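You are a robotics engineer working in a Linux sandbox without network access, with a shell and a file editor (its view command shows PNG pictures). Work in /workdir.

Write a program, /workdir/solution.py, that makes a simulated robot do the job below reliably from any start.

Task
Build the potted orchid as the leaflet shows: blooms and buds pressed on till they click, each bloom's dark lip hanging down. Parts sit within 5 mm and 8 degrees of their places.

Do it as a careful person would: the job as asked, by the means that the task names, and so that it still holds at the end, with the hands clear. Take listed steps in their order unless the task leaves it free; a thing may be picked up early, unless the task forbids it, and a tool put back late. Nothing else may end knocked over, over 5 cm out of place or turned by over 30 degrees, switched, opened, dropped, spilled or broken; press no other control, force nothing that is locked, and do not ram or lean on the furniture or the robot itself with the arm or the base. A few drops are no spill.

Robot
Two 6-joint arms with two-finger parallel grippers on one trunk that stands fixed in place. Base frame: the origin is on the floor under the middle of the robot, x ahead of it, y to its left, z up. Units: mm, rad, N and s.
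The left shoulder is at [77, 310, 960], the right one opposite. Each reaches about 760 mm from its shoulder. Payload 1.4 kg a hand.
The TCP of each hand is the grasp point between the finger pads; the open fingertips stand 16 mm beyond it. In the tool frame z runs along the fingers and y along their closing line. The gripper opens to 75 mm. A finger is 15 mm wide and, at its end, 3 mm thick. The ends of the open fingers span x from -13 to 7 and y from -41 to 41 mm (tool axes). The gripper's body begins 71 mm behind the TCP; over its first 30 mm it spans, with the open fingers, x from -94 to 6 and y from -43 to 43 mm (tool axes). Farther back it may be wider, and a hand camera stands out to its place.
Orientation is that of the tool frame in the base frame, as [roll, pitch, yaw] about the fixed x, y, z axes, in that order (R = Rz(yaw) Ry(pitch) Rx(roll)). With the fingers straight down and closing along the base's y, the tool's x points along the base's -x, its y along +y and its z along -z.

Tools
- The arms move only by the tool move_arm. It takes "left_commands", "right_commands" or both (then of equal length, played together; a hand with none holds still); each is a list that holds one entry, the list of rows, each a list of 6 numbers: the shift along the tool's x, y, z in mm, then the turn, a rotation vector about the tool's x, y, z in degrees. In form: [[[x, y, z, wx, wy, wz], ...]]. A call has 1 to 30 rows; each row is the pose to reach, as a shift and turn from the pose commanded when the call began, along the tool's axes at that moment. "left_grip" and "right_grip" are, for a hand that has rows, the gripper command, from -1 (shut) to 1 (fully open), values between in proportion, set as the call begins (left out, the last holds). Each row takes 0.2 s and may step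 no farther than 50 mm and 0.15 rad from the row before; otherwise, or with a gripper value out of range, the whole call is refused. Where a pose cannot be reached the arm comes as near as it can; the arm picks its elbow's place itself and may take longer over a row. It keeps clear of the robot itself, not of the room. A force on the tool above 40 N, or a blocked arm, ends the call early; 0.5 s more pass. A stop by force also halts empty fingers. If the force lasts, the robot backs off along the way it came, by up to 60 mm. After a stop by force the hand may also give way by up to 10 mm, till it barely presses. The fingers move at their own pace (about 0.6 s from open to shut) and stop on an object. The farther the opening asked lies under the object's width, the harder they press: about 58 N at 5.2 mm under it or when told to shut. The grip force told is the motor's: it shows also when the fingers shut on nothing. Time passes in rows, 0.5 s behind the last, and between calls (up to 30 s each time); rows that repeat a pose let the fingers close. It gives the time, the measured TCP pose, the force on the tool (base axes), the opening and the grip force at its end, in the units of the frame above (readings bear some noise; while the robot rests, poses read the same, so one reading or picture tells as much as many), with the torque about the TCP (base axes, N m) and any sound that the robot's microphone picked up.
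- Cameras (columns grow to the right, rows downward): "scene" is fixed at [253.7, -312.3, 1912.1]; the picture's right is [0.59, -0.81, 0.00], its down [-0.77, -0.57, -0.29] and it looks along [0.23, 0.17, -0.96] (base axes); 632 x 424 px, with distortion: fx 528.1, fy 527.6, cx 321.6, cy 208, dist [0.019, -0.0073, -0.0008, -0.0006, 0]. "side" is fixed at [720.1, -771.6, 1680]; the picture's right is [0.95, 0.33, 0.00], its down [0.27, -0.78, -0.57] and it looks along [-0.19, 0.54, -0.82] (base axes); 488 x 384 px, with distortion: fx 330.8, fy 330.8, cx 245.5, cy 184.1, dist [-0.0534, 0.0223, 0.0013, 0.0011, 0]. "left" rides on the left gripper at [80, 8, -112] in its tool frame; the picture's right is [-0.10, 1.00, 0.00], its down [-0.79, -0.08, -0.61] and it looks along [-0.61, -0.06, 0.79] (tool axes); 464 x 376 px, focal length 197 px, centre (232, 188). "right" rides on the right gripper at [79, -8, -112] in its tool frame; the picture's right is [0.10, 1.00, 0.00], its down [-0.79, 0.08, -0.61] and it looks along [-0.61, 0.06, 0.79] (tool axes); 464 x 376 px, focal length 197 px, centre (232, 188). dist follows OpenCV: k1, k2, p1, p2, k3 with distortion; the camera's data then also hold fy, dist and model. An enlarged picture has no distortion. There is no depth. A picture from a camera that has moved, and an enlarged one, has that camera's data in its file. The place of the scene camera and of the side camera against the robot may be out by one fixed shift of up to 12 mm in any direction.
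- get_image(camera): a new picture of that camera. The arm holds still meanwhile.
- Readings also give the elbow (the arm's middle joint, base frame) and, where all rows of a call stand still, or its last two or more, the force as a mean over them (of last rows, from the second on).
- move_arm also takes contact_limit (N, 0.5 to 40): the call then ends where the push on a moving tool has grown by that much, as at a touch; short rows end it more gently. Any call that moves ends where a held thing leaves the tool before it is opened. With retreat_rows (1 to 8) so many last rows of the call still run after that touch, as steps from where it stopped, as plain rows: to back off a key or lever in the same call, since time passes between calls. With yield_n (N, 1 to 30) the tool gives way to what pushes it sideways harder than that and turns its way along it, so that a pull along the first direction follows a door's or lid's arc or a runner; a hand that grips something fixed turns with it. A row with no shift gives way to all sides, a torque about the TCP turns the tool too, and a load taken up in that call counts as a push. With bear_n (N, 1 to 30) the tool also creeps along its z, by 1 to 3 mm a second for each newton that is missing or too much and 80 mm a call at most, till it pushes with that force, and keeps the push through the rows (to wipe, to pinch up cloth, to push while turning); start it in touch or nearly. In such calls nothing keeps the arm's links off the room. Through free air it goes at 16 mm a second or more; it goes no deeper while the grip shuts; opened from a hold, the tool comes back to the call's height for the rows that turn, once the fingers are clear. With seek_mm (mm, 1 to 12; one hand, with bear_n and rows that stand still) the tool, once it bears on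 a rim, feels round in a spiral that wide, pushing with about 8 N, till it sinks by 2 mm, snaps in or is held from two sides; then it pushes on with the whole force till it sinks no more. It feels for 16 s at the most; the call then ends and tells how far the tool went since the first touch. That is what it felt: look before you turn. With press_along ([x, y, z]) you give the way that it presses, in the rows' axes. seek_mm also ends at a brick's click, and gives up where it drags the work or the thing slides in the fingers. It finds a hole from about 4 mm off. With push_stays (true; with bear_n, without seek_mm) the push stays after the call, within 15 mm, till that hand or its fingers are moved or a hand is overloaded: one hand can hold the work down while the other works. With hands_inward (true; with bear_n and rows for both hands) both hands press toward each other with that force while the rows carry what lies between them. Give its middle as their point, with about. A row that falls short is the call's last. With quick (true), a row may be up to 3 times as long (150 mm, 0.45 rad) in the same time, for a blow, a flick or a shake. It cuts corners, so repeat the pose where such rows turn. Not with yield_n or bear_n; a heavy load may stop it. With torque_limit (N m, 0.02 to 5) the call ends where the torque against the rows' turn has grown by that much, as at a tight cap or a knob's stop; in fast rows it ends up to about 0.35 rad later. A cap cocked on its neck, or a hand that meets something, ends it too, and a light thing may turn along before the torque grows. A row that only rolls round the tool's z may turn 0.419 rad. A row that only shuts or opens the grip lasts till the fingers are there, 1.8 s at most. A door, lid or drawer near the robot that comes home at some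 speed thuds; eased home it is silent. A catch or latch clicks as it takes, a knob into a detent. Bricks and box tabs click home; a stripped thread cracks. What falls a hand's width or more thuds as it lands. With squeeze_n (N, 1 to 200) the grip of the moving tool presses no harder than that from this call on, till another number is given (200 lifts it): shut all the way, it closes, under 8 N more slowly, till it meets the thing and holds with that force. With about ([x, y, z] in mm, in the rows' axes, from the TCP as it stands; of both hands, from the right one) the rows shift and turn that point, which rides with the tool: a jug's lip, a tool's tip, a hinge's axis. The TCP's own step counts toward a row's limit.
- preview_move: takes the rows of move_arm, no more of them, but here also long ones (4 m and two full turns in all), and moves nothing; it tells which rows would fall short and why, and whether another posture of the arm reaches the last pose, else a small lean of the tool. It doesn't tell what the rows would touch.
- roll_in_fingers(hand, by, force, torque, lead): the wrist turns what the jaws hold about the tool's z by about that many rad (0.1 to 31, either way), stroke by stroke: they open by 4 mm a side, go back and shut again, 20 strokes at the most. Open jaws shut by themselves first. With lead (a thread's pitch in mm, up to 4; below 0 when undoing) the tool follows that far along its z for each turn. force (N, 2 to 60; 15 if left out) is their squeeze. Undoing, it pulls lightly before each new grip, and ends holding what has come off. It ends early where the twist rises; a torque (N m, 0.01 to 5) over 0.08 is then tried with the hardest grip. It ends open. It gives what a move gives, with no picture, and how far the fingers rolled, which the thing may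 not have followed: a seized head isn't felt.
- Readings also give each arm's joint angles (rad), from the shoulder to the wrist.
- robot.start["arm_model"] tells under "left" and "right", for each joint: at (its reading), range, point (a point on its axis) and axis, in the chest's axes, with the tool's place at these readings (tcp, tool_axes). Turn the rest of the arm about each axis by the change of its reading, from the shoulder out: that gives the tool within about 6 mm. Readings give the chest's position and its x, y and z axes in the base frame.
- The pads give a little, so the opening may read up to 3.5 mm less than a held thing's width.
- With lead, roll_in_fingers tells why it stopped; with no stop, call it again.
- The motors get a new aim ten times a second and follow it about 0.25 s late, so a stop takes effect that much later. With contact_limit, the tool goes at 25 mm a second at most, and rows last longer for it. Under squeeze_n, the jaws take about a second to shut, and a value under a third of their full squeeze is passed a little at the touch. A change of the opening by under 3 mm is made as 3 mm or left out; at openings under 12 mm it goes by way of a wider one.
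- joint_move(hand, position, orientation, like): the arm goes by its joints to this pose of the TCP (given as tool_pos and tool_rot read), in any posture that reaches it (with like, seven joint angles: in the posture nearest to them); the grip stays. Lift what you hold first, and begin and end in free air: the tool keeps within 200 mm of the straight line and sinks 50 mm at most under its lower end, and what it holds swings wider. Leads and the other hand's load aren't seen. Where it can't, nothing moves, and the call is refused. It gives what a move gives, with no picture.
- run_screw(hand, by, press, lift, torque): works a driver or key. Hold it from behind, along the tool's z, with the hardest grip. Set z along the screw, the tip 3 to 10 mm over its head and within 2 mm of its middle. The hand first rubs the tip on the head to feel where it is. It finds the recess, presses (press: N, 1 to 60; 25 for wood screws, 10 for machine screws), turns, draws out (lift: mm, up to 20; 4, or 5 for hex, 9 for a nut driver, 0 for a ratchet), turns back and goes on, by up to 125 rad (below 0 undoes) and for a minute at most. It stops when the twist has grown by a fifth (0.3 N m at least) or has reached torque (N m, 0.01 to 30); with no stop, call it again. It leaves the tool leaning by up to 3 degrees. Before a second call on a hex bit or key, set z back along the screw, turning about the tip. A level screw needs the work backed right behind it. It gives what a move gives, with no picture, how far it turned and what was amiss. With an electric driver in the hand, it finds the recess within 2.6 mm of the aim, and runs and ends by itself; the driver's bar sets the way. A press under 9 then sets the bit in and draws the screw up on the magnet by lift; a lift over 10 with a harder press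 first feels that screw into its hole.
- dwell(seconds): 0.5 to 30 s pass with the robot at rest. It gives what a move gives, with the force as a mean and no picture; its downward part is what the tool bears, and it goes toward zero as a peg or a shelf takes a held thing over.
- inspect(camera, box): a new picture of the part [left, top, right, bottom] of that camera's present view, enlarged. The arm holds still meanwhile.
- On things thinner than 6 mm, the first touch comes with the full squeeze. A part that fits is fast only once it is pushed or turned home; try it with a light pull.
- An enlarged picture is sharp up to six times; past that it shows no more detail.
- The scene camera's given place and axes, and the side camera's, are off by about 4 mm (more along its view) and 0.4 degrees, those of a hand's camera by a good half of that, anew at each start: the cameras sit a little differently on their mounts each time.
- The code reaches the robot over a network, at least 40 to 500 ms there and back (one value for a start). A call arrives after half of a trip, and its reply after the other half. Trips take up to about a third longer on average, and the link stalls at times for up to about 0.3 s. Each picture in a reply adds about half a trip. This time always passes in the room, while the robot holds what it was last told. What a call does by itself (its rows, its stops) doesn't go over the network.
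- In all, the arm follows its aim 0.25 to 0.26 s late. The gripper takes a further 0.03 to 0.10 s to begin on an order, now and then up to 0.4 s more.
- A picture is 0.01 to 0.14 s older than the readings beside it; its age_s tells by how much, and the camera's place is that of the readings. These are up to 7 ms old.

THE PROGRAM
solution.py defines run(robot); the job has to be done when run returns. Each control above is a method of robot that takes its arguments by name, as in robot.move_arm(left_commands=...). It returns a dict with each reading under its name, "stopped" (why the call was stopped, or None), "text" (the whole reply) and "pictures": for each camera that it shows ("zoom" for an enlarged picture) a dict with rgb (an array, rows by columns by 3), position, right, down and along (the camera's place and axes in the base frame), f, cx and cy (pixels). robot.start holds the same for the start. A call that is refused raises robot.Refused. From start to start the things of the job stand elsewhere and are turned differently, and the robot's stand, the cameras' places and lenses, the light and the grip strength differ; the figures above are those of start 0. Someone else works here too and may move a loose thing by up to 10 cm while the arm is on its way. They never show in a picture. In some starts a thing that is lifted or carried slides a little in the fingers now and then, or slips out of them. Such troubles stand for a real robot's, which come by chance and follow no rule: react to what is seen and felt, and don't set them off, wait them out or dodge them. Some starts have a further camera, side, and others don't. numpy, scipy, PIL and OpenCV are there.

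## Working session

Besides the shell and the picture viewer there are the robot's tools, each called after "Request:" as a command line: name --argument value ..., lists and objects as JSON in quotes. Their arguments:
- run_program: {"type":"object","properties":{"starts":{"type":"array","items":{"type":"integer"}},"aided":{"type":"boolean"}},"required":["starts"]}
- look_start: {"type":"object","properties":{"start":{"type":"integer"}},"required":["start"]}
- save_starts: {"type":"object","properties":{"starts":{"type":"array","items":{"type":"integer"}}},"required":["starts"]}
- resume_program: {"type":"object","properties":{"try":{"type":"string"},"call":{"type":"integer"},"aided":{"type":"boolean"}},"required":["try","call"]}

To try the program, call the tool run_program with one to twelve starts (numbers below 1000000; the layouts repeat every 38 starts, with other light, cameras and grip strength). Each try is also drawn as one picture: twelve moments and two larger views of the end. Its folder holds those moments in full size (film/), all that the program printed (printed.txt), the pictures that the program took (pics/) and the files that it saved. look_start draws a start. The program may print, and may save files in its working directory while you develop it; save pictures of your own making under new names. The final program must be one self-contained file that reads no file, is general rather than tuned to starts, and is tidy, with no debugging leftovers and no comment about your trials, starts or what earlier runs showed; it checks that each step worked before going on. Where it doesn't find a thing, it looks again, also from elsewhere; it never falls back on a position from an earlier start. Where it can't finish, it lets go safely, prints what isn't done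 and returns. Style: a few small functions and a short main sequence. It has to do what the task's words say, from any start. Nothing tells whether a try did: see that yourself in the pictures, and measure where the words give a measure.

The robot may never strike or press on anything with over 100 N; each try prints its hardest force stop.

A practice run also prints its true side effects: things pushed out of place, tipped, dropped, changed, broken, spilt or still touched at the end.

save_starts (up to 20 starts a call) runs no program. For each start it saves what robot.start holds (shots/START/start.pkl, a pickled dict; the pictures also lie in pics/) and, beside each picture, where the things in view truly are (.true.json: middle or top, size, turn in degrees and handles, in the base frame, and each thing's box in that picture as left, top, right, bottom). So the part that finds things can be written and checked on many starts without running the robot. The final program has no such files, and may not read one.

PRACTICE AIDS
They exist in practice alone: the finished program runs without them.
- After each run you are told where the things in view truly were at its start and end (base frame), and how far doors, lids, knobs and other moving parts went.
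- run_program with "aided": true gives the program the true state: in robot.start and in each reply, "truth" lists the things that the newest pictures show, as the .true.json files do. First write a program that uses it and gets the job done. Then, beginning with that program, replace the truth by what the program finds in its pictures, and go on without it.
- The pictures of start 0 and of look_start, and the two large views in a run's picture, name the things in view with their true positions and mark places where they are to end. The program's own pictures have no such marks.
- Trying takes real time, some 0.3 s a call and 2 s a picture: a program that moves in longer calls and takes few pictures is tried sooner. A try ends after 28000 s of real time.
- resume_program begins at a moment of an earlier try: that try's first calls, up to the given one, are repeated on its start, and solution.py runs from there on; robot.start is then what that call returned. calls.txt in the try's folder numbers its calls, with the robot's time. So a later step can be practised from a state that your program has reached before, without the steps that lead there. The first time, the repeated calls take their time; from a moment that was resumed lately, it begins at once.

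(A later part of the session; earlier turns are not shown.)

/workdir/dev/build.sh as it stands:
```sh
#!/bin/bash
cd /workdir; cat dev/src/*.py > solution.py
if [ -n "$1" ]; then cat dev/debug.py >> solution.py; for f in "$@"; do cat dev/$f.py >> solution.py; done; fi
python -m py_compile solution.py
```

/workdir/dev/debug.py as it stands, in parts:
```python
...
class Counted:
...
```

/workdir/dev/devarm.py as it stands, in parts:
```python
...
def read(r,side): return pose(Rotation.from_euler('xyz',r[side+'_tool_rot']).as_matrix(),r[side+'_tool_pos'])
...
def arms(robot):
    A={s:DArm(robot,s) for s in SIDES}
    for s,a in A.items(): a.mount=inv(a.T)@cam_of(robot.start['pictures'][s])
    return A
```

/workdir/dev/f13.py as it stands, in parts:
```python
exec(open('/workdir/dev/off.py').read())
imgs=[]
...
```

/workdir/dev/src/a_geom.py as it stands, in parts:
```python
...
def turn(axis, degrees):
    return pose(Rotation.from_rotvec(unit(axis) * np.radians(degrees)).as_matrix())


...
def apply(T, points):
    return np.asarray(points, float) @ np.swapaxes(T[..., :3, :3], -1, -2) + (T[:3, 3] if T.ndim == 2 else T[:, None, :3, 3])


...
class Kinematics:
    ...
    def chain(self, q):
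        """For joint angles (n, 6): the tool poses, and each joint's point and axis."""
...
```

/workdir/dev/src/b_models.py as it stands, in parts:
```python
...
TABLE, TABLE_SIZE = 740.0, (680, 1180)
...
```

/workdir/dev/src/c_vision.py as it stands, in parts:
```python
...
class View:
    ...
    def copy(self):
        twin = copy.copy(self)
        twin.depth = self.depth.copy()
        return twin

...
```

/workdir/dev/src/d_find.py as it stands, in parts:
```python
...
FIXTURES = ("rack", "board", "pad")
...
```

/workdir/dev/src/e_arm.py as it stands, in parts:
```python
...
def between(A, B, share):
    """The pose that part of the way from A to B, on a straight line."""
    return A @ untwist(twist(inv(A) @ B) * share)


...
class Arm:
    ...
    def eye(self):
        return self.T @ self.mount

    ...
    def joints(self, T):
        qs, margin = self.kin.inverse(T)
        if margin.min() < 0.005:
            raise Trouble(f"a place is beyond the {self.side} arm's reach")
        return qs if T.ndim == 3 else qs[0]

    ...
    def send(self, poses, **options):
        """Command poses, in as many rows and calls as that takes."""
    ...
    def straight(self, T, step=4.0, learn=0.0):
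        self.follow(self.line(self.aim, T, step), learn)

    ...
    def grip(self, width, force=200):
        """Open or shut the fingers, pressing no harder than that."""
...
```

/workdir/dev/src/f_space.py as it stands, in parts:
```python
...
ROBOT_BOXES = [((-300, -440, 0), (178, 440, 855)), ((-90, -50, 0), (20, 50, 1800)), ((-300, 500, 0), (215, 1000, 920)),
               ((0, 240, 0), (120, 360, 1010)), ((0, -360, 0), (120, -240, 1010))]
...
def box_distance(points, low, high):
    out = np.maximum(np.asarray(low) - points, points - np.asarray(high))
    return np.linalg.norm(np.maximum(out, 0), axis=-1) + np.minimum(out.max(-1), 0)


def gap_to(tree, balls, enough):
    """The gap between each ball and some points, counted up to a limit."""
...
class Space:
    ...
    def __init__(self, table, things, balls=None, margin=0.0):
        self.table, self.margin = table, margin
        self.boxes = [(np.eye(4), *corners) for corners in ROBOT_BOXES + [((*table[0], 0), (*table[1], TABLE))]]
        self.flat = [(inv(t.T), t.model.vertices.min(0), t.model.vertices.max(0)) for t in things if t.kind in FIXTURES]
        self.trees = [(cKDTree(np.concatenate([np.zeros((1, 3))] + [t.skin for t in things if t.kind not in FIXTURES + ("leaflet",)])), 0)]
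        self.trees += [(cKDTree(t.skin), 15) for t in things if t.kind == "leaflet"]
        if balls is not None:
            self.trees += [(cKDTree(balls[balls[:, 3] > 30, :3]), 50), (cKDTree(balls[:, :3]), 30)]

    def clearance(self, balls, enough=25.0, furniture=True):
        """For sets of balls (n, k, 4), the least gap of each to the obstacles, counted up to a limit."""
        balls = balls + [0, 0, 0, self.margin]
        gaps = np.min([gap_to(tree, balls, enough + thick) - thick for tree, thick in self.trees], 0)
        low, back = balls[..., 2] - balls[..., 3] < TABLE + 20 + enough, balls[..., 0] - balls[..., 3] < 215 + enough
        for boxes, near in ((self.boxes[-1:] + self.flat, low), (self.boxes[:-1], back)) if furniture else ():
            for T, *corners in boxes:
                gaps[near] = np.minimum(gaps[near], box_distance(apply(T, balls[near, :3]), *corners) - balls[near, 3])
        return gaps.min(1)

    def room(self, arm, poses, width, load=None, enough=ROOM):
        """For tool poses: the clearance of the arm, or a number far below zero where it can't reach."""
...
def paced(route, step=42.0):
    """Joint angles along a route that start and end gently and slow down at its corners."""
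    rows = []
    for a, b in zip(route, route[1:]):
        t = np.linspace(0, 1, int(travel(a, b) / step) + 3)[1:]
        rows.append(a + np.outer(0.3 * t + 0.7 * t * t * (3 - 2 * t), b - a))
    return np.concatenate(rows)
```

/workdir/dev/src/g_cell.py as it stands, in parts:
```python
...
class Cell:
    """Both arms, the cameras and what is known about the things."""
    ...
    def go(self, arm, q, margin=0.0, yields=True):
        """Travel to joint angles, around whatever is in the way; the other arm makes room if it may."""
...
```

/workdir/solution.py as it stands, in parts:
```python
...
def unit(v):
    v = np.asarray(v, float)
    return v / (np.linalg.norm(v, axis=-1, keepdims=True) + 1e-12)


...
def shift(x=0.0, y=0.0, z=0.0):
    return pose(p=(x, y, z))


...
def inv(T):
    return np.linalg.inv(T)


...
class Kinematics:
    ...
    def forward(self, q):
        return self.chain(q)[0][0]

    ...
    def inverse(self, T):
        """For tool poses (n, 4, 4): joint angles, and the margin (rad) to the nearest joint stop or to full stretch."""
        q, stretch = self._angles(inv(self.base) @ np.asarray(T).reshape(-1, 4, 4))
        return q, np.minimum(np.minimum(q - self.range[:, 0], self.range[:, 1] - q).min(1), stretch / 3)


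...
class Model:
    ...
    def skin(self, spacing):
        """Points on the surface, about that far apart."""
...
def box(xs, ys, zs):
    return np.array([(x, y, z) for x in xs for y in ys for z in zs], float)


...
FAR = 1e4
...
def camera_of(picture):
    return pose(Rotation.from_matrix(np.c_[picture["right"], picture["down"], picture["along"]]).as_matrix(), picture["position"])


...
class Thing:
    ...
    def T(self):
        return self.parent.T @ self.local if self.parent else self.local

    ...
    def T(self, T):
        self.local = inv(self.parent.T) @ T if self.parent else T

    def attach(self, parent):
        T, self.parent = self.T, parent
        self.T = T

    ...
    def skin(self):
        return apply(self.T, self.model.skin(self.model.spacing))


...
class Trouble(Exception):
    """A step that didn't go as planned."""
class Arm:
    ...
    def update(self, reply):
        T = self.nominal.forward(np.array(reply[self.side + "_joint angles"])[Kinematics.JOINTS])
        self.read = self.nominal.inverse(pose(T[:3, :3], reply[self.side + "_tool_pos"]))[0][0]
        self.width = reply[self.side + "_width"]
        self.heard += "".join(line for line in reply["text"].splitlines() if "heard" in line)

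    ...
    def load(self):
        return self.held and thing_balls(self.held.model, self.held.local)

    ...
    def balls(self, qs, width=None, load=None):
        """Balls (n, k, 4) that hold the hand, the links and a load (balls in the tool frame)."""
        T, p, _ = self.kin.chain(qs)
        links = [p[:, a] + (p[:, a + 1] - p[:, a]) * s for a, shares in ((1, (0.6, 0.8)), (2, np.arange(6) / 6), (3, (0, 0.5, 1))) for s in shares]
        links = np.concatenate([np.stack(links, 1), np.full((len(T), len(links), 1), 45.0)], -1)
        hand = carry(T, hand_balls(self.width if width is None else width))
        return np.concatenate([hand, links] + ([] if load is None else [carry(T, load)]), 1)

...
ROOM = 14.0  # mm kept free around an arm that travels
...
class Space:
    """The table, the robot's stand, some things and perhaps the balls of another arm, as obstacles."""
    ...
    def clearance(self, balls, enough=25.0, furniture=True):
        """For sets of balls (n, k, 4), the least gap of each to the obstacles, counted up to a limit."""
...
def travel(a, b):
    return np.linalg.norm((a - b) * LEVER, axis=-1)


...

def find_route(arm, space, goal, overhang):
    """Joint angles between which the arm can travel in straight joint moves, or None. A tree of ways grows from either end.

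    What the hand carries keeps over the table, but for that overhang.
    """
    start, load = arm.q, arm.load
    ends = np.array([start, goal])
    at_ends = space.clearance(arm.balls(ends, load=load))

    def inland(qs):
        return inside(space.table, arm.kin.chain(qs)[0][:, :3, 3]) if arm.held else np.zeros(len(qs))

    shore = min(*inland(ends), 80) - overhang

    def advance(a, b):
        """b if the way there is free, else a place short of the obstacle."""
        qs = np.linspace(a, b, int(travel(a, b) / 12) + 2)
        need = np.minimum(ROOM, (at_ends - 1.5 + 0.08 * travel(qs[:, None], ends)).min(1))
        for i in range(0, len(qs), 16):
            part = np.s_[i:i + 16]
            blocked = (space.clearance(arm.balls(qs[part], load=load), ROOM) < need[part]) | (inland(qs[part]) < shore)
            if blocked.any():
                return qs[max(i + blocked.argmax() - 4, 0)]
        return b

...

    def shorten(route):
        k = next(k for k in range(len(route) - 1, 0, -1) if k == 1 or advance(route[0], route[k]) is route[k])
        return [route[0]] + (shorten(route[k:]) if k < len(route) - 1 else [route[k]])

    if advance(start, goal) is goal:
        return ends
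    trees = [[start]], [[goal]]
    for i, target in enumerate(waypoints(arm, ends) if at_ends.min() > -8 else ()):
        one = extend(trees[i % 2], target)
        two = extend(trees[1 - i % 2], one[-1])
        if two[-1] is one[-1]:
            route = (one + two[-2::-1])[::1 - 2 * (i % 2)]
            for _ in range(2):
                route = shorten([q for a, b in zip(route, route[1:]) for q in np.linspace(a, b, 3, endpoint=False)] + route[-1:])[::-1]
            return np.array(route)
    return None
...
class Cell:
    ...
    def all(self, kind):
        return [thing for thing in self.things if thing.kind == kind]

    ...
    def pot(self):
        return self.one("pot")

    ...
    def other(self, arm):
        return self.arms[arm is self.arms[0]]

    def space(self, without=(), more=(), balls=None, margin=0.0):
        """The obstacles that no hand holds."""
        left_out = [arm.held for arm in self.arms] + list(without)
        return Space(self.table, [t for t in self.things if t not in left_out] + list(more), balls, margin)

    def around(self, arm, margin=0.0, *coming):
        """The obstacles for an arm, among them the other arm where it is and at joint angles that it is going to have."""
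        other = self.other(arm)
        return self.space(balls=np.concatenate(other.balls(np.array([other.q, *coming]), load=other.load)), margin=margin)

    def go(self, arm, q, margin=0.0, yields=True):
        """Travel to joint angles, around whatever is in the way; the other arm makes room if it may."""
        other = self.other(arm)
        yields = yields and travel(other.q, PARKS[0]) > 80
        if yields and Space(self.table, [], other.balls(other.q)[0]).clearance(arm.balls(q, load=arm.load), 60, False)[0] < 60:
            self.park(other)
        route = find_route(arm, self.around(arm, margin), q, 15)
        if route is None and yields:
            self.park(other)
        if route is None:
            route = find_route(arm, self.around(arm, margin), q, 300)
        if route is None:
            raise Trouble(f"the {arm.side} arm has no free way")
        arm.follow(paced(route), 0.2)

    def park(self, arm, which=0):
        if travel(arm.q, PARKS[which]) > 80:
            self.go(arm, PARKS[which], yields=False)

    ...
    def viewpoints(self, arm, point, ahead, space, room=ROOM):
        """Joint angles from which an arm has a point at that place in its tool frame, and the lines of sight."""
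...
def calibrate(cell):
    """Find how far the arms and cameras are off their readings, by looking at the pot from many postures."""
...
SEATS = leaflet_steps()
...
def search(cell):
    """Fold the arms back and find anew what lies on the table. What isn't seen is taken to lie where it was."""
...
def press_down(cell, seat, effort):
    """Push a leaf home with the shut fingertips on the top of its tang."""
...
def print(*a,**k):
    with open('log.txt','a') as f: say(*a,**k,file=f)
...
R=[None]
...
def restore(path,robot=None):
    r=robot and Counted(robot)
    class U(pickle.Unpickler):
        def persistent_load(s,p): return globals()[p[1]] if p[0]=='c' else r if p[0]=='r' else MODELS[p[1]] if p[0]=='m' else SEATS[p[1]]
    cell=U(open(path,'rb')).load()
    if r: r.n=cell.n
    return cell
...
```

```bash
cd /workdir && cat > dev/g1.py <<'EOF'
import sys,runpy,json,glob,os
os.chdir('/tmp')
g=runpy.run_path('/workdir/solution.py'); globals().update({k:v for k,v in g.items() if not k.startswith('__') and k!='print'})
cell=restore('/workdir/runs/023_start2/c_build_step01.pkl')
for arm,n in zip(cell.arms,(580,581)):
    C=camera_of(json.load(open(f'/workdir/runs/023_start2/pics/{n}_zoom.json')))
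    arm.read=arm.goal=arm.nominal.inverse(C@inv(arm.given_mount))[0][0]; 
    if arm.held: cell.things.remove(arm.held); arm.held=None
cell.arms[0].width=25; cell.arms[1].width=0.8
leaf=cell.all('long leaf')[0]; leaf.attach(cell.pot); leaf.local=shift(z=13.9)@SEATS[1].T; cell.seated[SEATS[1]]=leaf
print(cell.pot.T[:3,3])
def follow(s,path,learn=0,**k):
    sp=cell.space(); print(s.side,'path',len(path))
    for q in path:
        b=s.balls(q); o=cell.other(s)
        print('  ',s.kin.forward(q)[:3,3].round(),q,'clear',sp.clearance(b,100,False).round(),'other',Space(cell.table,[],o.balls(o.q)[0]).clearance(b,100,False).round())
    s.read=s.goal=path[-1]-s.offsets
Arm=g['Arm']; Arm.follow=follow; Arm.send=lambda *a,**k:None; Arm.grip=lambda *a,**k:None
class RR: n=0; last={'t':0,'left_contact_force':0,'right_contact_force':0}
R[0]=RR
Arm.approach=lambda *a,**k:sys.exit()
press_down(cell,SEATS[1],0)
EOF
python dev/g1.py
```

```text
[487.9   -1.02 737.96]
left path 36
   [436. -83. 838.] [ 1.08  1.06  1.94 -1.29  2.2  -1.68] clear [-2.] other [94.]
   [445. -77. 843.] [ 1.06  1.03  1.95 -1.26  2.19 -1.66] clear [8.] other [89.]
   [456. -69. 849.] [ 1.03  1.    1.95 -1.22  2.18 -1.63] clear [8.] other [84.]
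   [467. -59. 856.] [ 1.    0.97  1.96 -1.18  2.17 -1.6 ] clear [-1.] other [76.]
   [480. -47. 864.] [ 0.96  0.93  1.97 -1.12  2.16 -1.56] clear [3.] other [64.]
   [493. -32. 872.] [ 0.92  0.88  1.98 -1.07  2.14 -1.52] clear [13.] other [50.]
   [506. -14. 882.] [ 0.88  0.83  1.99 -1.01  2.13 -1.48] clear [22.] other [40.]
   [518.   5. 892.] [ 0.83  0.77  2.   -0.94  2.11 -1.43] clear [29.] other [35.]
   [530.  28. 902.] [ 0.78  0.72  2.01 -0.87  2.09 -1.38] clear [43.] other [42.]
   [540.  52. 913.] [ 0.73  0.65  2.02 -0.79  2.07 -1.33] clear [62.] other [60.]
   [547.  79. 924.] [ 0.67  0.59  2.03 -0.72  2.05 -1.28] clear [84.] other [85.]
   [553. 108. 935.] [ 0.62  0.52  2.04 -0.63  2.03 -1.22] clear [100.] other [100.]
   [555. 138. 946.] [ 0.56  0.45  2.05 -0.55  2.01 -1.16] clear [100.] other [100.]
   [554. 169. 956.] [ 0.5   0.38  2.07 -0.46  1.98 -1.1 ] clear [100.] other [100.]
   [549. 200. 966.] [ 0.44  0.31  2.08 -0.38  1.96 -1.04] clear [100.] other [100.]
   [541. 231. 976.] [ 0.37  0.24  2.09 -0.29  1.94 -0.97] clear [100.] other [100.]
   [529. 260. 985.] [ 0.31  0.16  2.11 -0.2   1.91 -0.91] clear [100.] other [100.]
   [514. 289. 992.] [ 0.25  0.09  2.12 -0.11  1.89 -0.85] clear [100.] other [100.]
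   [ 496.  315. 1000.] [ 0.18  0.02  2.13 -0.02  1.87 -0.78] clear [100.] other [100.]
   [ 476.  339. 1006.] [ 0.12 -0.06  2.15  0.07  1.84 -0.72] clear [100.] other [100.]
   [ 453.  360. 1011.] [ 0.06 -0.13  2.16  0.16  1.82 -0.66] clear [100.] other [100.]
   [ 429.  378. 1015.] [-0.   -0.2   2.17  0.25  1.8  -0.6 ] clear [100.] other [100.]
   [ 404.  392. 1018.] [-0.06 -0.27  2.19  0.34  1.77 -0.54] clear [100.] other [100.]
   [ 378.  404. 1020.] [-0.12 -0.34  2.2   0.42  1.75 -0.48] clear [100.] other [100.]
   [ 353.  412. 1022.] [-0.18 -0.41  2.21  0.5   1.73 -0.42] clear [100.] other [100.]
   [ 328.  417. 1023.] [-0.24 -0.47  2.22  0.58  1.71 -0.37] clear [100.] other [100.]
   [ 304.  420. 1022.] [-0.29 -0.53  2.23  0.65  1.69 -0.31] clear [100.] other [100.]
   [ 282.  420. 1022.] [-0.34 -0.59  2.24  0.73  1.67 -0.26] clear [100.] other [100.]
   [ 262.  419. 1021.] [-0.38 -0.65  2.25  0.79  1.65 -0.22] clear [100.] other [100.]
   [ 243.  416. 1019.] [-0.43 -0.7   2.26  0.85  1.64 -0.17] clear [100.] other [100.]
   [ 227.  412. 1018.] [-0.47 -0.74  2.27  0.91  1.62 -0.13] clear [100.] other [100.]
   [ 213.  408. 1016.] [-0.5  -0.79  2.28  0.96  1.61 -0.1 ] clear [100.] other [100.]
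   [ 201.  403. 1014.] [-0.53 -0.82  2.29  1.01  1.59 -0.07] clear [100.] other [100.]
   [ 191.  399. 1013.] [-0.56 -0.85  2.29  1.04  1.58 -0.04] clear [100.] other [100.]
   [ 183.  395. 1011.] [-0.58 -0.88  2.3   1.08  1.58 -0.02] clear [100.] other [100.]
   [ 177.  392. 1010.] [-0.6  -0.9   2.3   1.1   1.57  0.  ] clear [100.] other [100.]
right path 11
   [ 488. -134.  969.] [ 0.2   0.42  1.42  1.07  0.92 -1.68] clear [100.] other [100.]
   [ 483. -134.  960.] [ 0.23  0.44  1.41  1.06  0.98 -1.48] clear [100.] other [100.]
   [ 477. -133.  949.] [ 0.26  0.47  1.39  1.05  1.06 -1.21] clear [91.] other [100.]
   [ 469. -128.  939.] [ 0.29  0.5   1.38  1.04  1.15 -0.89] clear [80.] other [100.]
   [ 462. -119.  930.] [ 0.33  0.53  1.36  1.02  1.25 -0.55] clear [70.] other [100.]
   [ 458. -105.  921.] [ 0.37  0.56  1.34  1.01  1.35 -0.2 ] clear [60.] other [100.]
   [456. -89. 913.] [0.41 0.6  1.32 0.99 1.45 0.15] clear [52.] other [100.]
   [459. -71. 905.] [0.45 0.63 1.3  0.98 1.54 0.46] clear [45.] other [100.]
   [464. -56. 898.] [0.48 0.65 1.28 0.97 1.62 0.73] clear [40.] other [100.]
   [469. -45. 893.] [0.51 0.67 1.27 0.96 1.67 0.94] clear [38.] other [100.]
   [473. -38. 890.] [0.52 0.68 1.26 0.96 1.71 1.07] clear [37.] other [100.]
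```

```bash
cd /workdir
cat > dev/x6.py <<'EOF'


def run(robot):
    cell=Cell(Counted(robot)); rng=np.random.default_rng(0); out=[]
    for arm in cell.arms:
        q0=arm.q.copy()
        for i in range(30):
            q=q0+rng.normal(size=6)*0.08+[0,0,0,-0.3*(i%3),0,0]
            arm.send(arm.nominal.chain(paced([arm.goal,q],80))[0].tolist() and list(arm.nominal.chain(paced([arm.goal,q],80))[0])+[arm.nominal.forward(q)]*2); arm.goal=q
            r=cell.robot.last; T,p,a=arm.nominal.chain(arm.read)
            J=np.r_[np.cross(a[0],T[0,:3,3]-p[0]).T/1000,a[0].T]
            out.append((arm.side,q-arm.read,J.T@np.r_[r[arm.side+'_contact_force'],r[arm.side+'_torque']]))
    pickle.dump(out,open('k.pkl','wb'))
EOF
dev/build.sh x6
```

```text
(no output)
```

Request:
run_program --starts '[0,1]'

```text
start 0: the program ran to its end; ended at 133 s after 60 calls; force stops 0; side effects: none; picture: runs/024_start0/film.png
truly, at the start (base frame, mm): orchid pot middle [639.0, -36.0, 779.0], turned -156.0 degrees; long orchid leaf middle [475.0, -84.0, 770.0], turned 0.0 degrees; long orchid leaf middle [475.0, 52.0, 770.0], turned 0.0 degrees; short orchid leaf middle [491.0, -18.0, 762.0], turned -173.0 degrees; short orchid leaf middle [455.0, -152.0, 770.0], turned 0.0 degrees; tall flower spike middle [623.0, 249.0, 759.0], turned -41.0 degrees; short flower spike middle [757.0, -422.0, 759.0], turned 12.0 degrees; orchid bloom middle [442.0, 136.0, 757.0], turned -145.0 degrees; orchid bloom middle [524.0, 120.0, 757.0], turned -53.0 degrees; orchid bloom middle [448.0, 467.0, 749.0], turned 9.0 degrees; orchid bloom middle [522.0, 194.0, 757.0], turned -38.0 degrees; orchid bloom middle [375.0, 265.0, 749.0], turned -17.0 degrees; orchid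 bloom middle [520.0, 268.0, 757.0], turned -133.0 degrees; orchid bud middle [386.0, 159.0, 747.0], turned 132.0 degrees; orchid bloom middle [665.0, -155.0, 749.0], turned 49.0 degrees; orchid bloom middle [437.0, -374.0, 757.0], turned -2.0 degrees
truly, at the end (base frame, mm): orchid pot middle [639.0, -36.0, 779.0], turned -156.0 degrees; long orchid leaf middle [475.0, -84.0, 770.0], turned 0.0 degrees; long orchid leaf middle [475.0, 52.0, 770.0], turned 0.0 degrees; short orchid leaf middle [491.0, -18.0, 762.0], turned -173.0 degrees; short orchid leaf middle [455.0, -152.0, 770.0], turned 0.0 degrees; tall flower spike middle [623.0, 249.0, 759.0], turned -41.0 degrees; short flower spike middle [757.0, -422.0, 759.0], turned 12.0 degrees; orchid bloom middle [442.0, 136.0, 757.0], turned -145.0 degrees; orchid bloom middle [524.0, 120.0, 757.0], turned -53.0 degrees; orchid bloom middle [448.0, 467.0, 749.0], turned 9.0 degrees; orchid bloom middle [522.0, 194.0, 757.0], turned -38.0 degrees; orchid bloom middle [375.0, 265.0, 749.0], turned -17.0 degrees; orchid bloom middle [520.0, 268.0, 757.0], turned -133.0 degrees; orchid bud middle [386.0, 159.0, 747.0], turned 132.0 degrees; orchid bloom middle [665.0, -155.0, 749.0], turned 49.0 degrees; orchid bloom middle [437.0, -374.0, 757.0], turned -2.0 degrees

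start 1: the program ran to its end; ended at 130 s after 60 calls; force stops 0; side effects: none; picture: runs/024_start1/film.png
truly, at the start (base frame, mm): orchid pot middle [626.0, 75.0, 779.0], turned 91.0 degrees; long orchid leaf middle [475.0, -34.0, 770.0], turned 0.0 degrees; long orchid leaf middle [376.0, -39.0, 750.0], turned 95.0 degrees; short orchid leaf middle [516.0, 24.0, 749.0], turned -3.0 degrees; short orchid leaf middle [545.0, -105.0, 749.0], turned -9.0 degrees; tall flower spike middle [716.0, 307.0, 759.0], turned -68.0 degrees; short flower spike middle [630.0, -287.0, 759.0], turned -131.0 degrees; orchid bloom middle [375.0, 190.0, 749.0], turned 4.0 degrees; orchid bloom middle [517.0, 169.0, 757.0], turned -52.0 degrees; orchid bloom middle [439.0, 239.0, 757.0], turned -107.0 degrees; orchid bloom middle [513.0, 243.0, 757.0], turned -37.0 degrees; orchid bloom middle [366.0, 306.0, 749.0], turned -92.0 degrees; orchid bloom middle [494.0, 517.0, 749.0], turned 102.0 degrees; orchid bud middle [462.0, 359.0, 755.0], turned -93.0 degrees; orchid bloom middle [390.0, -185.0, 750.0], turned 136.0 degrees; orchid bloom middle [699.0, -40.0, 749.0], turned 144.0 degrees
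truly, at the end (base frame, mm): orchid pot middle [626.0, 75.0, 779.0], turned 91.0 degrees; long orchid leaf middle [475.0, -34.0, 770.0], turned 0.0 degrees; long orchid leaf middle [376.0, -39.0, 750.0], turned 95.0 degrees; short orchid leaf middle [516.0, 24.0, 749.0], turned -3.0 degrees; short orchid leaf middle [545.0, -105.0, 749.0], turned -9.0 degrees; tall flower spike middle [716.0, 307.0, 759.0], turned -68.0 degrees; short flower spike middle [630.0, -287.0, 759.0], turned -131.0 degrees; orchid bloom middle [375.0, 190.0, 749.0], turned 4.0 degrees; orchid bloom middle [517.0, 169.0, 757.0], turned -52.0 degrees; orchid bloom middle [439.0, 239.0, 757.0], turned -107.0 degrees; orchid bloom middle [513.0, 243.0, 757.0], turned -37.0 degrees; orchid bloom middle [366.0, 306.0, 749.0], turned -92.0 degrees; orchid bloom middle [494.0, 517.0, 749.0], turned 102.0 degrees; orchid bud middle [462.0, 359.0, 755.0], turned -93.0 degrees; orchid bloom middle [390.0, -185.0, 750.0], turned 136.0 degrees; orchid bloom middle [699.0, -40.0, 749.0], turned 144.0 degrees
```

```bash
cd /workdir && python - <<'EOF'
import pickle,numpy as np
np.set_printoptions(precision=3,suppress=True,linewidth=200)
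for s in 0,1:
  D=pickle.load(open(f'runs/024_start{s}/k.pkl','rb'))
  for side in 'left','right':
    e=np.array([d[1] for d in D if d[0]==side]); t=np.array([d[2] for d in D if d[0]==side])
    k=[np.polyfit(e[:,i],t[:,i],1) for i in range(6)]
    print(s,side,'k',np.array(k)[:,0],'c',np.array([np.corrcoef(e[:,i],t[:,i])[0,1] for i in range(6)]),'band',np.abs(e-e.mean(0)).mean(0)*1000,'mean',e.mean(0)*1000)
EOF
```

```text
0 left k [-43.337   6.407 -89.676 -22.411  -4.762 -10.081] c [-0.686  0.119 -0.844 -0.186 -0.296 -0.702] band [ 5.237 15.174 16.432  9.464 11.865  9.316] mean [ 0.443 -0.568 -7.469 -5.151 -1.724 -1.099]
0 right k [-38.502   1.35  -77.243  -4.646  -0.14   -2.751] c [-0.713  0.02  -0.669 -0.101 -0.007 -0.289] band [ 7.122 12.506 14.163 19.561  8.797 11.062] mean [ -2.605 -18.552   5.447  25.971  -4.875  -8.073]
1 left k [-17.852  10.985 -95.208 -18.162  -3.374  -5.392] c [-0.353  0.223 -0.814 -0.182 -0.257 -0.505] band [ 4.179 16.366 15.068 12.15   9.772 10.385] mean [ 2.097 -1.858 -5.935 -4.203 -1.017  2.508]
1 right k [-28.753   9.333 -57.914  -6.225  -1.145  -7.741] c [-0.678  0.143 -0.67  -0.147 -0.069 -0.633] band [ 7.556 11.661 17.525 20.135  8.836  9.782] mean [  1.917 -12.472  -2.386  32.454  -3.046  -4.028]
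```

```bash
cd /workdir && cat > dev/x6.py <<'EOF'


def run(robot):
    cell=restore('/workdir/runs/023_start2/c_place_pot.pkl',robot); rng=np.random.default_rng(0); out=[]
    arm=cell.arms[1]; arm.grip(0,20)
    for tilt,yaw in (20,0),(45,40),(35,-40):
        sp=cell.space()
        P=np.array([shift(x,y,TABLE+1)@turn(Z,yaw)@turn(Y,180-tilt)@shift(0,0,-16) for x in range(400,640,10) for y in range(-520,-60,10)])
        room=sp.room(arm,shift(z=22)@P,0,enough=20); P=P[(room+3*np.minimum(arm.kin.inverse(P)[1],0.4)).argmax()]
        cell.go(arm,arm.joints(shift(z=40)@P)); arm.straight(P); q0=arm.goal.copy(); T,p,a=arm.nominal.chain(q0); tip=apply(T[0],16*Z)
        Jt=np.cross(a[0],tip-p[0]).T/1000; K=np.array([80,80,80,25,10,10.])
        for F in [(0,0,-5),(0,0,-10),(0,0,-15),(4,0,-15),(-4,0,-15),(0,4,-15),(0,-4,-15),(0,0,-20),(0,0,-10)]:
            q=q0+Jt.T@F/K
            arm.send([between(arm.command,arm.nominal.forward(q),s) for s in (.25,.5,.75,1,1,1,1)])
            r=cell.robot.last; T,p,a=arm.nominal.chain(arm.read)
            J=np.r_[np.cross(a[0],T[0,:3,3]-p[0]).T/1000,a[0].T]
            out.append((q-arm.read,J.T@np.r_[r[arm.side+'_contact_force'],r[arm.side+'_torque']]))
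            print(F,r[arm.side+'_contact_force'],r[arm.side+'_torque'],'dq',(arm.read-q0)*1000,'tip',apply(T[0],16*Z)-tip)
        arm.straight(shift(z=40)@P)
    pickle.dump(out,open('k.pkl','wb'))
EOF
dev/build.sh x6
```

```text
(no output)
```

Request:
resume_program --try "023_start2" --call 59

```text
start 2: the program ran to its end; ended at 242 s after 38 calls; force stops 0; side effects: none; picture: runs/025_start2/film.png
truly, at the start (base frame, mm): orchid pot middle [480.0, -4.0, 779.0], turned 84.0 degrees; long orchid leaf middle [379.0, -69.0, 755.0], turned -109.0 degrees; long orchid leaf middle [378.0, 88.0, 770.0], turned -1.0 degrees; short orchid leaf middle [356.0, 20.0, 770.0], turned -1.0 degrees; short orchid leaf middle [289.0, -121.0, 762.0], turned 4.0 degrees; tall flower spike middle [622.0, 333.0, 759.0], turned -36.0 degrees; short flower spike middle [503.0, -347.0, 759.0], turned -105.0 degrees; orchid bloom middle [291.0, 170.0, 749.0], turned 78.0 degrees; orchid bloom middle [410.0, 182.0, 757.0], turned -57.0 degrees; orchid bloom middle [310.0, 267.0, 750.0], turned -179.0 degrees; orchid bloom middle [549.0, 116.0, 749.0], turned 162.0 degrees; orchid bloom middle [341.0, 332.0, 757.0], turned -82.0 degrees; orchid bloom middle [415.0, 330.0, 757.0], turned -137.0 degrees; orchid bud middle [273.0, 430.0, 747.0], turned -141.0 degrees; orchid bloom middle [341.0, -187.0, 757.0], turned -98.0 degrees; orchid bloom middle [298.0, -341.0, 749.0], turned -100.0 degrees
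truly, at the end (base frame, mm): orchid pot middle [480.0, -4.0, 779.0], turned 84.0 degrees; long orchid leaf middle [379.0, -69.0, 755.0], turned -109.0 degrees; long orchid leaf middle [378.0, 88.0, 770.0], turned -1.0 degrees; short orchid leaf middle [356.0, 20.0, 770.0], turned -1.0 degrees; short orchid leaf middle [289.0, -121.0, 762.0], turned 4.0 degrees; tall flower spike middle [622.0, 333.0, 759.0], turned -36.0 degrees; short flower spike middle [503.0, -347.0, 759.0], turned -105.0 degrees; orchid bloom middle [291.0, 170.0, 749.0], turned 78.0 degrees; orchid bloom middle [410.0, 182.0, 757.0], turned -57.0 degrees; orchid bloom middle [310.0, 267.0, 750.0], turned -179.0 degrees; orchid bloom middle [549.0, 116.0, 749.0], turned 162.0 degrees; orchid bloom middle [341.0, 332.0, 757.0], turned -82.0 degrees; orchid bloom middle [415.0, 330.0, 757.0], turned -137.0 degrees; orchid bud middle [273.0, 430.0, 747.0], turned -141.0 degrees; orchid bloom middle [341.0, -187.0, 757.0], turned -98.0 degrees; orchid bloom middle [298.0, -341.0, 749.0], turned -100.0 degrees
```

```bash
cd /workdir && cat runs/025_start2/log.txt | cut -c1-170; python - <<'EOF'
import pickle,numpy as np
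np.set_printoptions(precision=3,suppress=True,linewidth=200)
D=pickle.load(open(f'runs/025_start2/k.pkl','rb'))
e=np.array([d[0] for d in D]); t=np.array([d[1] for d in D])
print(np.array([np.polyfit(e[:,i],t[:,i],1) for i in range(6)]).T,np.array([np.corrcoef(e[:,i],t[:,i])[0,1] for i in range(6)]))
EOF
```

```text
(0, 0, -5) [2.0, -0.6, 5.8] [0.06, 0.16, -0.02] dq [-4.8  -1.05  4.94  6.95 -1.01 -6.71] tip [-3.99  0.4  -1.1 ]
(0, 0, -10) [0.7, -1.0, 9.1] [0.11, 0.11, 0.01] dq [-3.51  2.58  3.79  6.25  3.43 -3.47] tip [-4.24  0.36 -2.22]
(0, 0, -15) [2.4, -1.8, 16.4] [0.17, 0.18, 0.08] dq [-2.83  5.58  4.21  5.72  3.65 -2.81] tip [-4.68  0.99 -3.43]
(4, 0, -15) [-2.3, -1.1, 14.3] [0.08, 0.12, 0.06] dq [ 0.69  4.4   3.06  6.3  -1.84 -4.24] tip [-2.81  2.57 -2.71]
(-4, 0, -15) [3.5, -0.9, 15.7] [0.17, 0.13, 0.08] dq [-7.22  2.24 12.51 -1.16 10.52 -5.2 ] tip [-7.32 -0.95 -3.74]
(0, 4, -15) [-3.5, -1.3, 15.8] [0.03, 0.05, 0.08] dq [ 0.95  0.96 15.03 -4.61 -1.09 -1.07] tip [-4.19  3.64 -3.6 ]
(0, -4, -15) [-3.9, 6.3, 13.5] [0.15, -0.06, 0.07] dq [-7.67 -0.03 13.77 -8.09  8.37 -5.62] tip [-5.8  -1.79 -2.79]
(0, 0, -20) [-3.3, 1.8, 19.6] [0.15, 0.1, 0.07] dq [-2.79  3.19 15.26 -8.77  3.33 -3.74] tip [-5.11  1.34 -4.3 ]
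(0, 0, -10) [-5.6, 2.9, 9.9] [0.05, -0.05, 0.07] dq [-1.01 -1.5  13.47 -5.27  1.25 -2.95] tip [-3.75  1.75 -2.28]
(0, 0, -5) [-2.3, 2.8, 6.5] [-0.02, -0.05, -0.03] dq [ -4.01 -10.15  12.65  -1.63   1.28  -0.62] tip [-2.83  0.5   1.2 ]
(0, 0, -10) [-2.3, 3.6, 10.4] [0.07, -0.06, 0.02] dq [-4.7  -4.54  5.8   4.26  8.22 -1.56] tip [-3.61 -0.73 -0.28]
(0, 0, -15) [0.5, -1.2, 14.7] [0.2, 0.03, -0.01] dq [-4.29 -3.64  8.39 -0.61 11.25  0.99] tip [-4.03 -0.76 -1.31]
(4, 0, -15) [-5.5, 4.6, 15.1] [0.11, -0.03, 0.03] dq [-0.07 -3.54  7.11  2.37  8.27  1.3 ] tip [-2.85  1.12 -0.88]
(-4, 0, -15) [1.5, -1.7, 15.8] [0.21, -0.03, 0.02] dq [-8.49 -1.57  7.13  3.68 15.16  0.37] tip [-6.08 -1.89 -2.26]
(0, 4, -15) [-0.1, -5.1, 16.5] [0.16, 0.1, 0.0] dq [-0.22 -2.09  8.51  4.67 10.25  2.09] tip [-4.1   1.94 -1.91]
(0, -4, -15) [-2.0, 6.4, 14.9] [0.16, -0.14, 0.0] dq [-8.84 -2.68  6.02 -0.61 11.29  1.6 ] tip [-4.59 -2.81 -1.21]
(0, 0, -20) [0.3, -0.1, 19.9] [0.27, 0.02, -0.02] dq [-5.39  1.09  6.16  0.99 13.24  1.85] tip [-4.87 -0.95 -2.84]
(0, 0, -10) [-1.5, 3.7, 10.6] [0.05, -0.08, -0.03] dq [-4.77 -3.77  3.96  8.4   8.21  0.34] tip [-3.94 -0.4  -0.28]
(0, 0, -5) [-1.3, 1.7, 11.3] [0.15, 0.18, -0.03] dq [ 1.17 -6.45  4.03 14.36  6.51  6.43] tip [-3.36  1.61 -0.28]
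(0, 0, -10) [-1.5, 1.9, 14.6] [0.2, 0.21, -0.08] dq [-0.37 -4.18  7.14  9.1   7.41  5.58] tip [-4.38  1.29 -1.28]
(0, 0, -15) [-0.9, 1.9, 18.0] [0.18, 0.21, -0.07] dq [ -1.6   -3.38  18.69 -11.36   6.65   2.61] tip [-5.2   1.23 -2.01]
(4, 0, -15) [-7.3, 3.9, 18.9] [-0.03, 0.12, -0.09] dq [ 3.62 -4.22 15.9  -5.54  4.02  6.36] tip [-3.56  3.42 -1.73]
(-4, 0, -15) [-0.4, 3.2, 21.5] [0.16, 0.16, -0.04] dq [ -6.09  -2.37  26.89 -24.44  12.59   0.8 ] tip [-7.64 -0.7  -2.76]
(0, 4, -15) [-5.6, 1.2, 22.0] [0.07, 0.1, -0.01] dq [  3.98  -2.11  27.23 -25.12   3.01   5.07] tip [-4.28  4.2  -2.97]
(0, -4, -15) [-4.5, 6.5, 16.7] [0.05, 0.0, 0.02] dq [ -4.73  -5.75  25.49 -23.71  12.19   1.3 ] tip [-6.29 -0.81 -1.22]
(0, 0, -20) [-3.6, 1.9, 23.8] [0.17, 0.15, 0.02] dq [  0.72  -1.37  25.72 -21.29   7.47   1.65] tip [-5.88  2.54 -3.3 ]
(0, 0, -10) [-2.6, 3.3, 14.2] [0.02, 0.04, -0.03] dq [ -2.14  -7.76  23.23 -17.55   4.31   2.19] tip [-4.81  1.22 -0.75]
[[-82.707 -78.911 -98.368 -15.792  -9.612 -10.142]
 [  0.335   0.202   0.381   0.303  -0.083   0.06 ]] [-0.819 -0.889 -0.842 -0.727 -0.981 -0.72 ]
```

```bash
cd /workdir && python - <<'EOF'
import pickle,numpy as np
np.set_printoptions(precision=2,suppress=True,linewidth=200)
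D=pickle.load(open(f'runs/025_start2/k.pkl','rb'))
e=np.array([d[0] for d in D]); t=np.array([d[1] for d in D])
for k in range(3):
  s=np.s_[9*k:9*k+9]
  print([np.polyfit(e[s,i],t[s,i],1)[0].round(1) for i in range(6)])
  print(' e4',e[s,3]*1000,'\n t4',t[s,3]);print(' e3',e[s,2]*1000,'\n t3',t[s,2])
EOF
```

```text
[np.float64(-90.3), np.float64(-68.7), np.float64(-92.0), np.float64(-6.5), np.float64(-9.7), np.float64(-12.9)]
 e4 [ 4.03 15.7  27.2  -6.58 67.29 61.11 17.45 52.68 27.22] 
 t4 [-0.58 -0.55 -1.23 -0.22 -1.33 -0.17  1.03  0.14  1.01]
 e3 [ 9.74 25.59 39.85 23.43 49.13 41.51 17.82 43.49 15.91] 
 t3 [-1.97 -2.38 -4.69 -2.56 -4.72 -2.6  -0.14 -2.66  0.37]
[np.float64(-89.2), np.float64(-101.1), np.float64(-116.4), np.float64(-43.0), np.float64(-7.7), np.float64(-13.6)]
 e4 [  5.43   3.34  12.   -16.19  32.92  34.85 -16.12  14.2   -0.8 ] 
 t4 [ 0.65  0.79 -0.36  1.41 -0.63 -0.91  1.15 -0.17  0.66]
 e3 [-0.4  18.7  28.36 15.77 43.49 43.72 15.26 42.84 20.54] 
 t3 [ 0.15 -0.29 -3.17  0.02 -3.82 -4.49 -0.38 -3.71 -0.54]
[np.float64(-78.9), np.float64(-67.0), np.float64(-89.7), np.float64(-10.4), np.float64(-8.4), np.float64(-10.0)]
 e4 [ 10.71  41.03  86.56  50.01 130.37 119.76  79.47 121.55  67.69] 
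 t4 [-0.61 -0.87 -1.4  -0.29 -1.81 -1.26 -0.35 -1.64 -0.75]
 e3 [12.1  25.11 29.68 13.81 40.15 32.95 11.07 38.78  9.02] 
 t3 [-1.68 -2.31 -3.35 -0.97 -4.1  -2.89 -0.91 -3.79 -1.73]
```

```bash
cd /workdir
cat > dev/ed.py <<'EOF'
"""sub(file, old, new): exact unique replacement in dev/src"""
import glob
def sub(f,old,new):
    p=glob.glob('/workdir/dev/src/%s_*.py'%f)[0] if len(f)==1 else f
    s=open(p).read(); assert s.count(old)==1,(p,s.count(old),old[:60]); open(p,'w').write(s.replace(old,new))
def redef(f,name,new):
    """replace a top-level def/class, or a method (name with 4 leading blanks)"""
    import re
    p=glob.glob('/workdir/dev/src/%s_*.py'%f)[0]; s=open(p).read(); ind=name[:len(name)-len(name.lstrip())]
    m=re.search(r'^%s(def|class) %s\b.*?(?=^\n*%s|\Z)'%(ind,name.strip(),r'\n(?=\S)' if not ind else r'\n(?= {0,4}\S)'),s,re.S|re.M); assert m,name
    if new: s=s[:m.start()]+new.strip('\n')+'\n'+s[m.end():]
    else: s=s[:m.start()]+s[m.end():].lstrip('\n')
    open(p,'w').write(s)
EOF
cp -r dev/src /tmp/src_v023
cat > /tmp/e.py <<'EOF'
import sys; sys.path.insert(0,'/workdir/dev')
from ed import *
# ---- planner
sub('f','def find_route(arm, space, goal, overhang):','''def way_out(arm, space, q):
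    """Joint angles that lead in a straight line from q to where the arm has room, without coming nearer to anything."""
    T, options = arm.kin.forward(q), []
    for i, way in enumerate(unit([-T[:3, 2], Z, Z - T[:3, 2], *(side * T[:3, a] for a in (0, 1) for side in (1, -1))])):
        poses = np.array([shift(*way * mm) @ T for mm in range(0, 100, 6)])
        room = space.room(arm, poses, arm.width, arm.load)
        room[np.maximum.accumulate(np.maximum.accumulate(room) - room) > 1.5] = -FAR
        options.append((room.max() - room.argmax() / 8 - i / 3, poses[:room.argmax() + 1]))
        if room.max() >= ROOM and not i:
            break
    return arm.kin.inverse(max(options, key=lambda option: option[0])[1])[0]


def find_route(arm, space, start, goal, overhang):''')
sub('f','''    start, load = arm.q, arm.load
    ends = np.array([start, goal])
''','''    ends, load = np.array([start, goal]), arm.load
''')
sub('f','''        qs = np.linspace(a, b, int(travel(a, b) / 12) + 2)
        need = np.minimum(ROOM, (at_ends - 1.5 + 0.08 * travel(qs[:, None], ends)).min(1))''','''        qs = np.linspace(a, b, int(travel(a, b) / np.clip(at_ends.min() + space.margin, 5, 12)) + 2)
        need = np.minimum(ROOM, (at_ends - 1.5 + 0.15 * travel(qs[:, None], ends)).min(1))''')
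sub('f','if at_ends.min() > -8 else ()','if at_ends.min() + space.margin > -8 else ()')
redef('g','    go','''
    def go(self, arm, q, margin=0.0, yields=True):
        """Travel to joint angles, around whatever is in the way; the other arm makes room if it may."""
        other = self.other(arm)
        if yields and Space(self.table, [], other.balls(other.q)[0]).clearance(arm.balls(q, load=arm.load), 60, False)[0] < 60:
            self.park(other)
        for overhang in 15, 300:
            space = self.around(arm, margin)
            out, back = way_out(arm, space, arm.q), way_out(arm, space, q)[::-1]
            route = find_route(arm, space, out[-1], back[0], overhang)
            if route is not None:
                return arm.follow(np.r_[out[1:], paced(route), back[1:]], 0.2)
            if yields:
                self.park(other)
        raise Trouble(f"the {arm.side} arm has no free way")
''')
sub('g','''    def around(self, arm, margin=0.0, *coming):
        """The obstacles for an arm, among them the other arm where it is and at joint angles that it is going to have."""
        other = self.other(arm)
        return self.space(balls=np.concatenate(other.balls(np.array([other.q, *coming]), load=other.load)), margin=margin)''','''    def around(self, arm, margin=0.0):
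        """The obstacles for an arm, among them the other arm."""
        other = self.other(arm)
        return self.space(balls=other.balls(other.q, load=other.load)[0], margin=margin)''')
EOF
python /tmp/e.py && dev/build.sh hook && cat > dev/g2.py <<'EOF'
import sys,runpy,json,glob,os
os.chdir('/tmp')
g=runpy.run_path('/workdir/solution.py'); globals().update({k:v for k,v in g.items() if not k.startswith('__') and k!='print'})
G=g['calibrate'].__wrapped__.__globals__
class RR: n=0; last={'t':0,'left_contact_force':0,'right_contact_force':0}
R[0]=RR
def follow(s,path,learn=0,**k):
    print(s.side,len(path),path[-1],s.kin.forward(path[-1])[:3,3].round()); s.read=s.goal=path[-1]-s.offsets
Arm.follow=follow; Arm.grip=lambda *a:None
G['sight_pot']=lambda cell,arm,d:[0]; G['solve_calibration']=lambda *a:0
def sf(cell,arm):
    spots = box(cell.table[0, 0] + np.arange(100, 500, 40), np.linspace(cell.table[0, 1] + 70, cell.table[1, 1] - 70, 26), [TABLE])
    taken = cKDTree(np.concatenate([t.model.skin(12) @ t.T[:3, :3].T + t.T[:3, 3] for t in cell.things])[:, :2]).query(spots[:, :2])[0]
    spot = spots[np.argmax(np.minimum(taken, 120) - 0.1 * np.linalg.norm(spots - arm.kin.points[0], axis=1))]
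    qs, _ = cell.viewpoints(arm, spot, -arm.mount[:3, 3] * 1.2, cell.around(arm), 40)
    cell.go(arm, qs[travel(qs, arm.q).argmin()]); return []
G['sight_fingers']=sf
for s in sys.argv[1:]:
    cell=restore(f'/workdir/runs/023_start{s}/c_calibrate.pkl'); print(s,[cell.around(a,45).clearance(a.balls(a.q)) for a in cell.arms])
    try: calibrate(cell)
    except Trouble as e: print(e)
EOF
time python dev/g2.py 0 1
```

```text
0 [array([-36.45]), array([-35.13])]
the left arm has no free way
1 [array([-35.99]), array([-36.31])]
the left arm has no free way
real	0m19.139s
user	0m19.265s
sys	0m0.083s
```

```bash
cd /workdir && cat > /tmp/e.py <<'EOF'
import sys; sys.path.insert(0,'/workdir/dev')
from ed import *
redef('f','    clearance','''
    def clearance(self, balls, enough=25.0, furniture=True):
        """For sets of balls (n, k, 4), the least gap of each to the obstacles, counted up to a limit."""
        balls = balls + [0, 0, 0, self.margin]
        gaps = np.min([gap_to(tree, balls, enough + thick) - thick for tree, thick in self.trees], 0)
        low, back = balls[..., 2] - balls[..., 3] < TABLE + 20 + enough, balls[..., 0] - balls[..., 3] < 215 + enough
        for boxes, near, spare in ((self.flat, low, 0), (self.stand, back, self.margin + 8)) if furniture else ():
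            for T, *corners in boxes:
                gaps[near] = np.minimum(gaps[near], box_distance(apply(T, balls[near, :3]), *corners) - balls[near, 3] + spare)
        return gaps.min(1)
''')
sub('f','''        self.boxes = [(np.eye(4), *corners) for corners in ROBOT_BOXES + [((*table[0], 0), (*table[1], TABLE))]]
        self.flat = [(inv(t.T), t.model.vertices.min(0), t.model.vertices.max(0)) for t in things if t.kind in FIXTURES]
''','''        self.stand, self.flat = [(np.eye(4), *corners) for corners in ROBOT_BOXES], [(np.eye(4), (*table[0], 0), (*table[1], TABLE))]
        self.flat += [(inv(t.T), t.model.vertices.min(0), t.model.vertices.max(0)) for t in things if t.kind in FIXTURES]
''')
EOF
python /tmp/e.py && dev/build.sh hook && time python dev/g2.py 0 1
```

```text
0 [array([16.55]), array([17.87])]
left 26 [0.55 0.54 1.14 0.77 1.59 0.02] [ 510.   28. 1008.]
left 14 [ 0.48  0.15  2.11 -0.    1.33 -1.76] [489.  80. 963.]
left 11 [0.63 0.16 2.1  0.01 1.86 1.8 ] [455.  20. 963.]
left 20 [ 0.31  0.82  0.82  1.07  1.   -1.92] [589.  72. 973.]
left 13 [0.68 1.02 0.74 0.93 2.12 1.86] [567. -48. 904.]
left 13 [0.13 0.72 1.33 0.43 0.9  0.9 ] [568. 101. 938.]
left 14 [ 0.78  0.79  1.48  0.04  1.97 -1.23] [546. -35. 883.]
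left 11 [0.41 0.47 1.51 0.46 1.5  1.49] [530.  34. 968.]
left 14 [-0.18  1.03  1.27 -0.03  1.84 -1.35] [669. 496. 829.]
left 28 [-0.6  -0.9   2.3   1.1   1.57 -0.  ] [ 186.  386. 1006.]
right 23 [ 0.37  0.37  1.38  0.7   1.47 -0.12] [ 510. -115. 1008.]
right 12 [ 0.96  0.77  1.11  0.85  2.4  -0.54] [455.  20. 963.]
right 19 [ 0.4  -0.    2.28 -0.04  1.68  1.65] [ 455. -107.  963.]
right 11 [ 0.28  0.19  2.16 -0.05  1.18 -1.9 ] [ 511. -144.  938.]
right 22 [0.47 0.98 0.69 1.09 1.89 1.72] [587. -44. 916.]
right 9 [0.05 0.91 0.74 1.07 1.   0.7 ] [ 582. -162.  968.]
right 9 [ 0.38  0.95  0.74  1.05  1.28 -1.65] [600. -76. 916.]
right 17 [0.03 0.44 1.8  0.15 1.   1.04] [ 533. -165.  938.]
right 4 [-0.03  0.47  2.04  0.25  0.97  0.62] [ 434. -195.  838.]
right 20 [-0.6  -0.9   2.3   1.1   1.57 -0.  ] [ 186. -386. 1006.]
1 [array([17.01]), array([16.69])]
left 22 [0.45 0.27 1.51 0.67 1.69 0.14] [ 482.  113. 1009.]
left 12 [-0.18  0.65  1.31  0.78  0.73  0.52] [539. 247. 963.]
left 12 [ 0.24  0.68  0.76  1.35  1.23 -1.79] [ 556.  161. 1030.]
left 12 [0.67 0.81 0.77 1.26 2.21 1.62] [514.  23. 977.]
left 21 [ 0.3   0.45  2.07 -0.22  1.19 -1.89] [548. 127. 883.]
left 10 [ 0.08  0.19  2.17 -0.07  1.23  1.29] [491. 168. 938.]
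left 20 [ 0.68  0.96  0.93  0.8   2.12 -0.76] [556.  43. 899.]
left 20 [ 0.55  0.11  2.25 -0.05  1.99  1.93] [463.  91. 938.]
left 14 [-0.17  0.69  1.72  0.07  1.79  1.84] [611. 392. 837.]
left 23 [-0.6  -0.9   2.3   1.1   1.57 -0.  ] [ 186.  386. 1006.]
right 27 [0.62 0.57 1.08 0.79 1.63 0.08] [ 497.    5. 1009.]
right 14 [ 0.58  0.17  2.09 -0.01  1.41 -1.7 ] [476. -47. 963.]
right 11 [0.73 0.19 2.05 0.05 1.93 1.87] [442.  12. 963.]
right 13 [0.2  0.68 1.4  0.35 0.94 0.97] [555. -68. 938.]
right 12 [ 0.47  0.98  0.81  0.84  1.07 -1.75] [591.  17. 904.]
right 14 [ 0.93  0.55  1.63  0.17  2.08 -1.12] [464.  50. 938.]
right 12 [ 0.9   1.12  0.82  0.53  2.24 -0.91] [534.  91. 883.]
right 11 [0.59 0.84 0.69 1.14 1.72 1.86] [534.  37. 992.]
right 15 [-0.28  1.19  0.79  0.48  1.72 -0.86] [ 657. -535.  818.]
right 31 [-0.6  -0.9   2.3   1.1   1.57  0.  ] [ 187. -386. 1006.]
real	0m9.309s
user	0m9.472s
sys	0m0.100s
```

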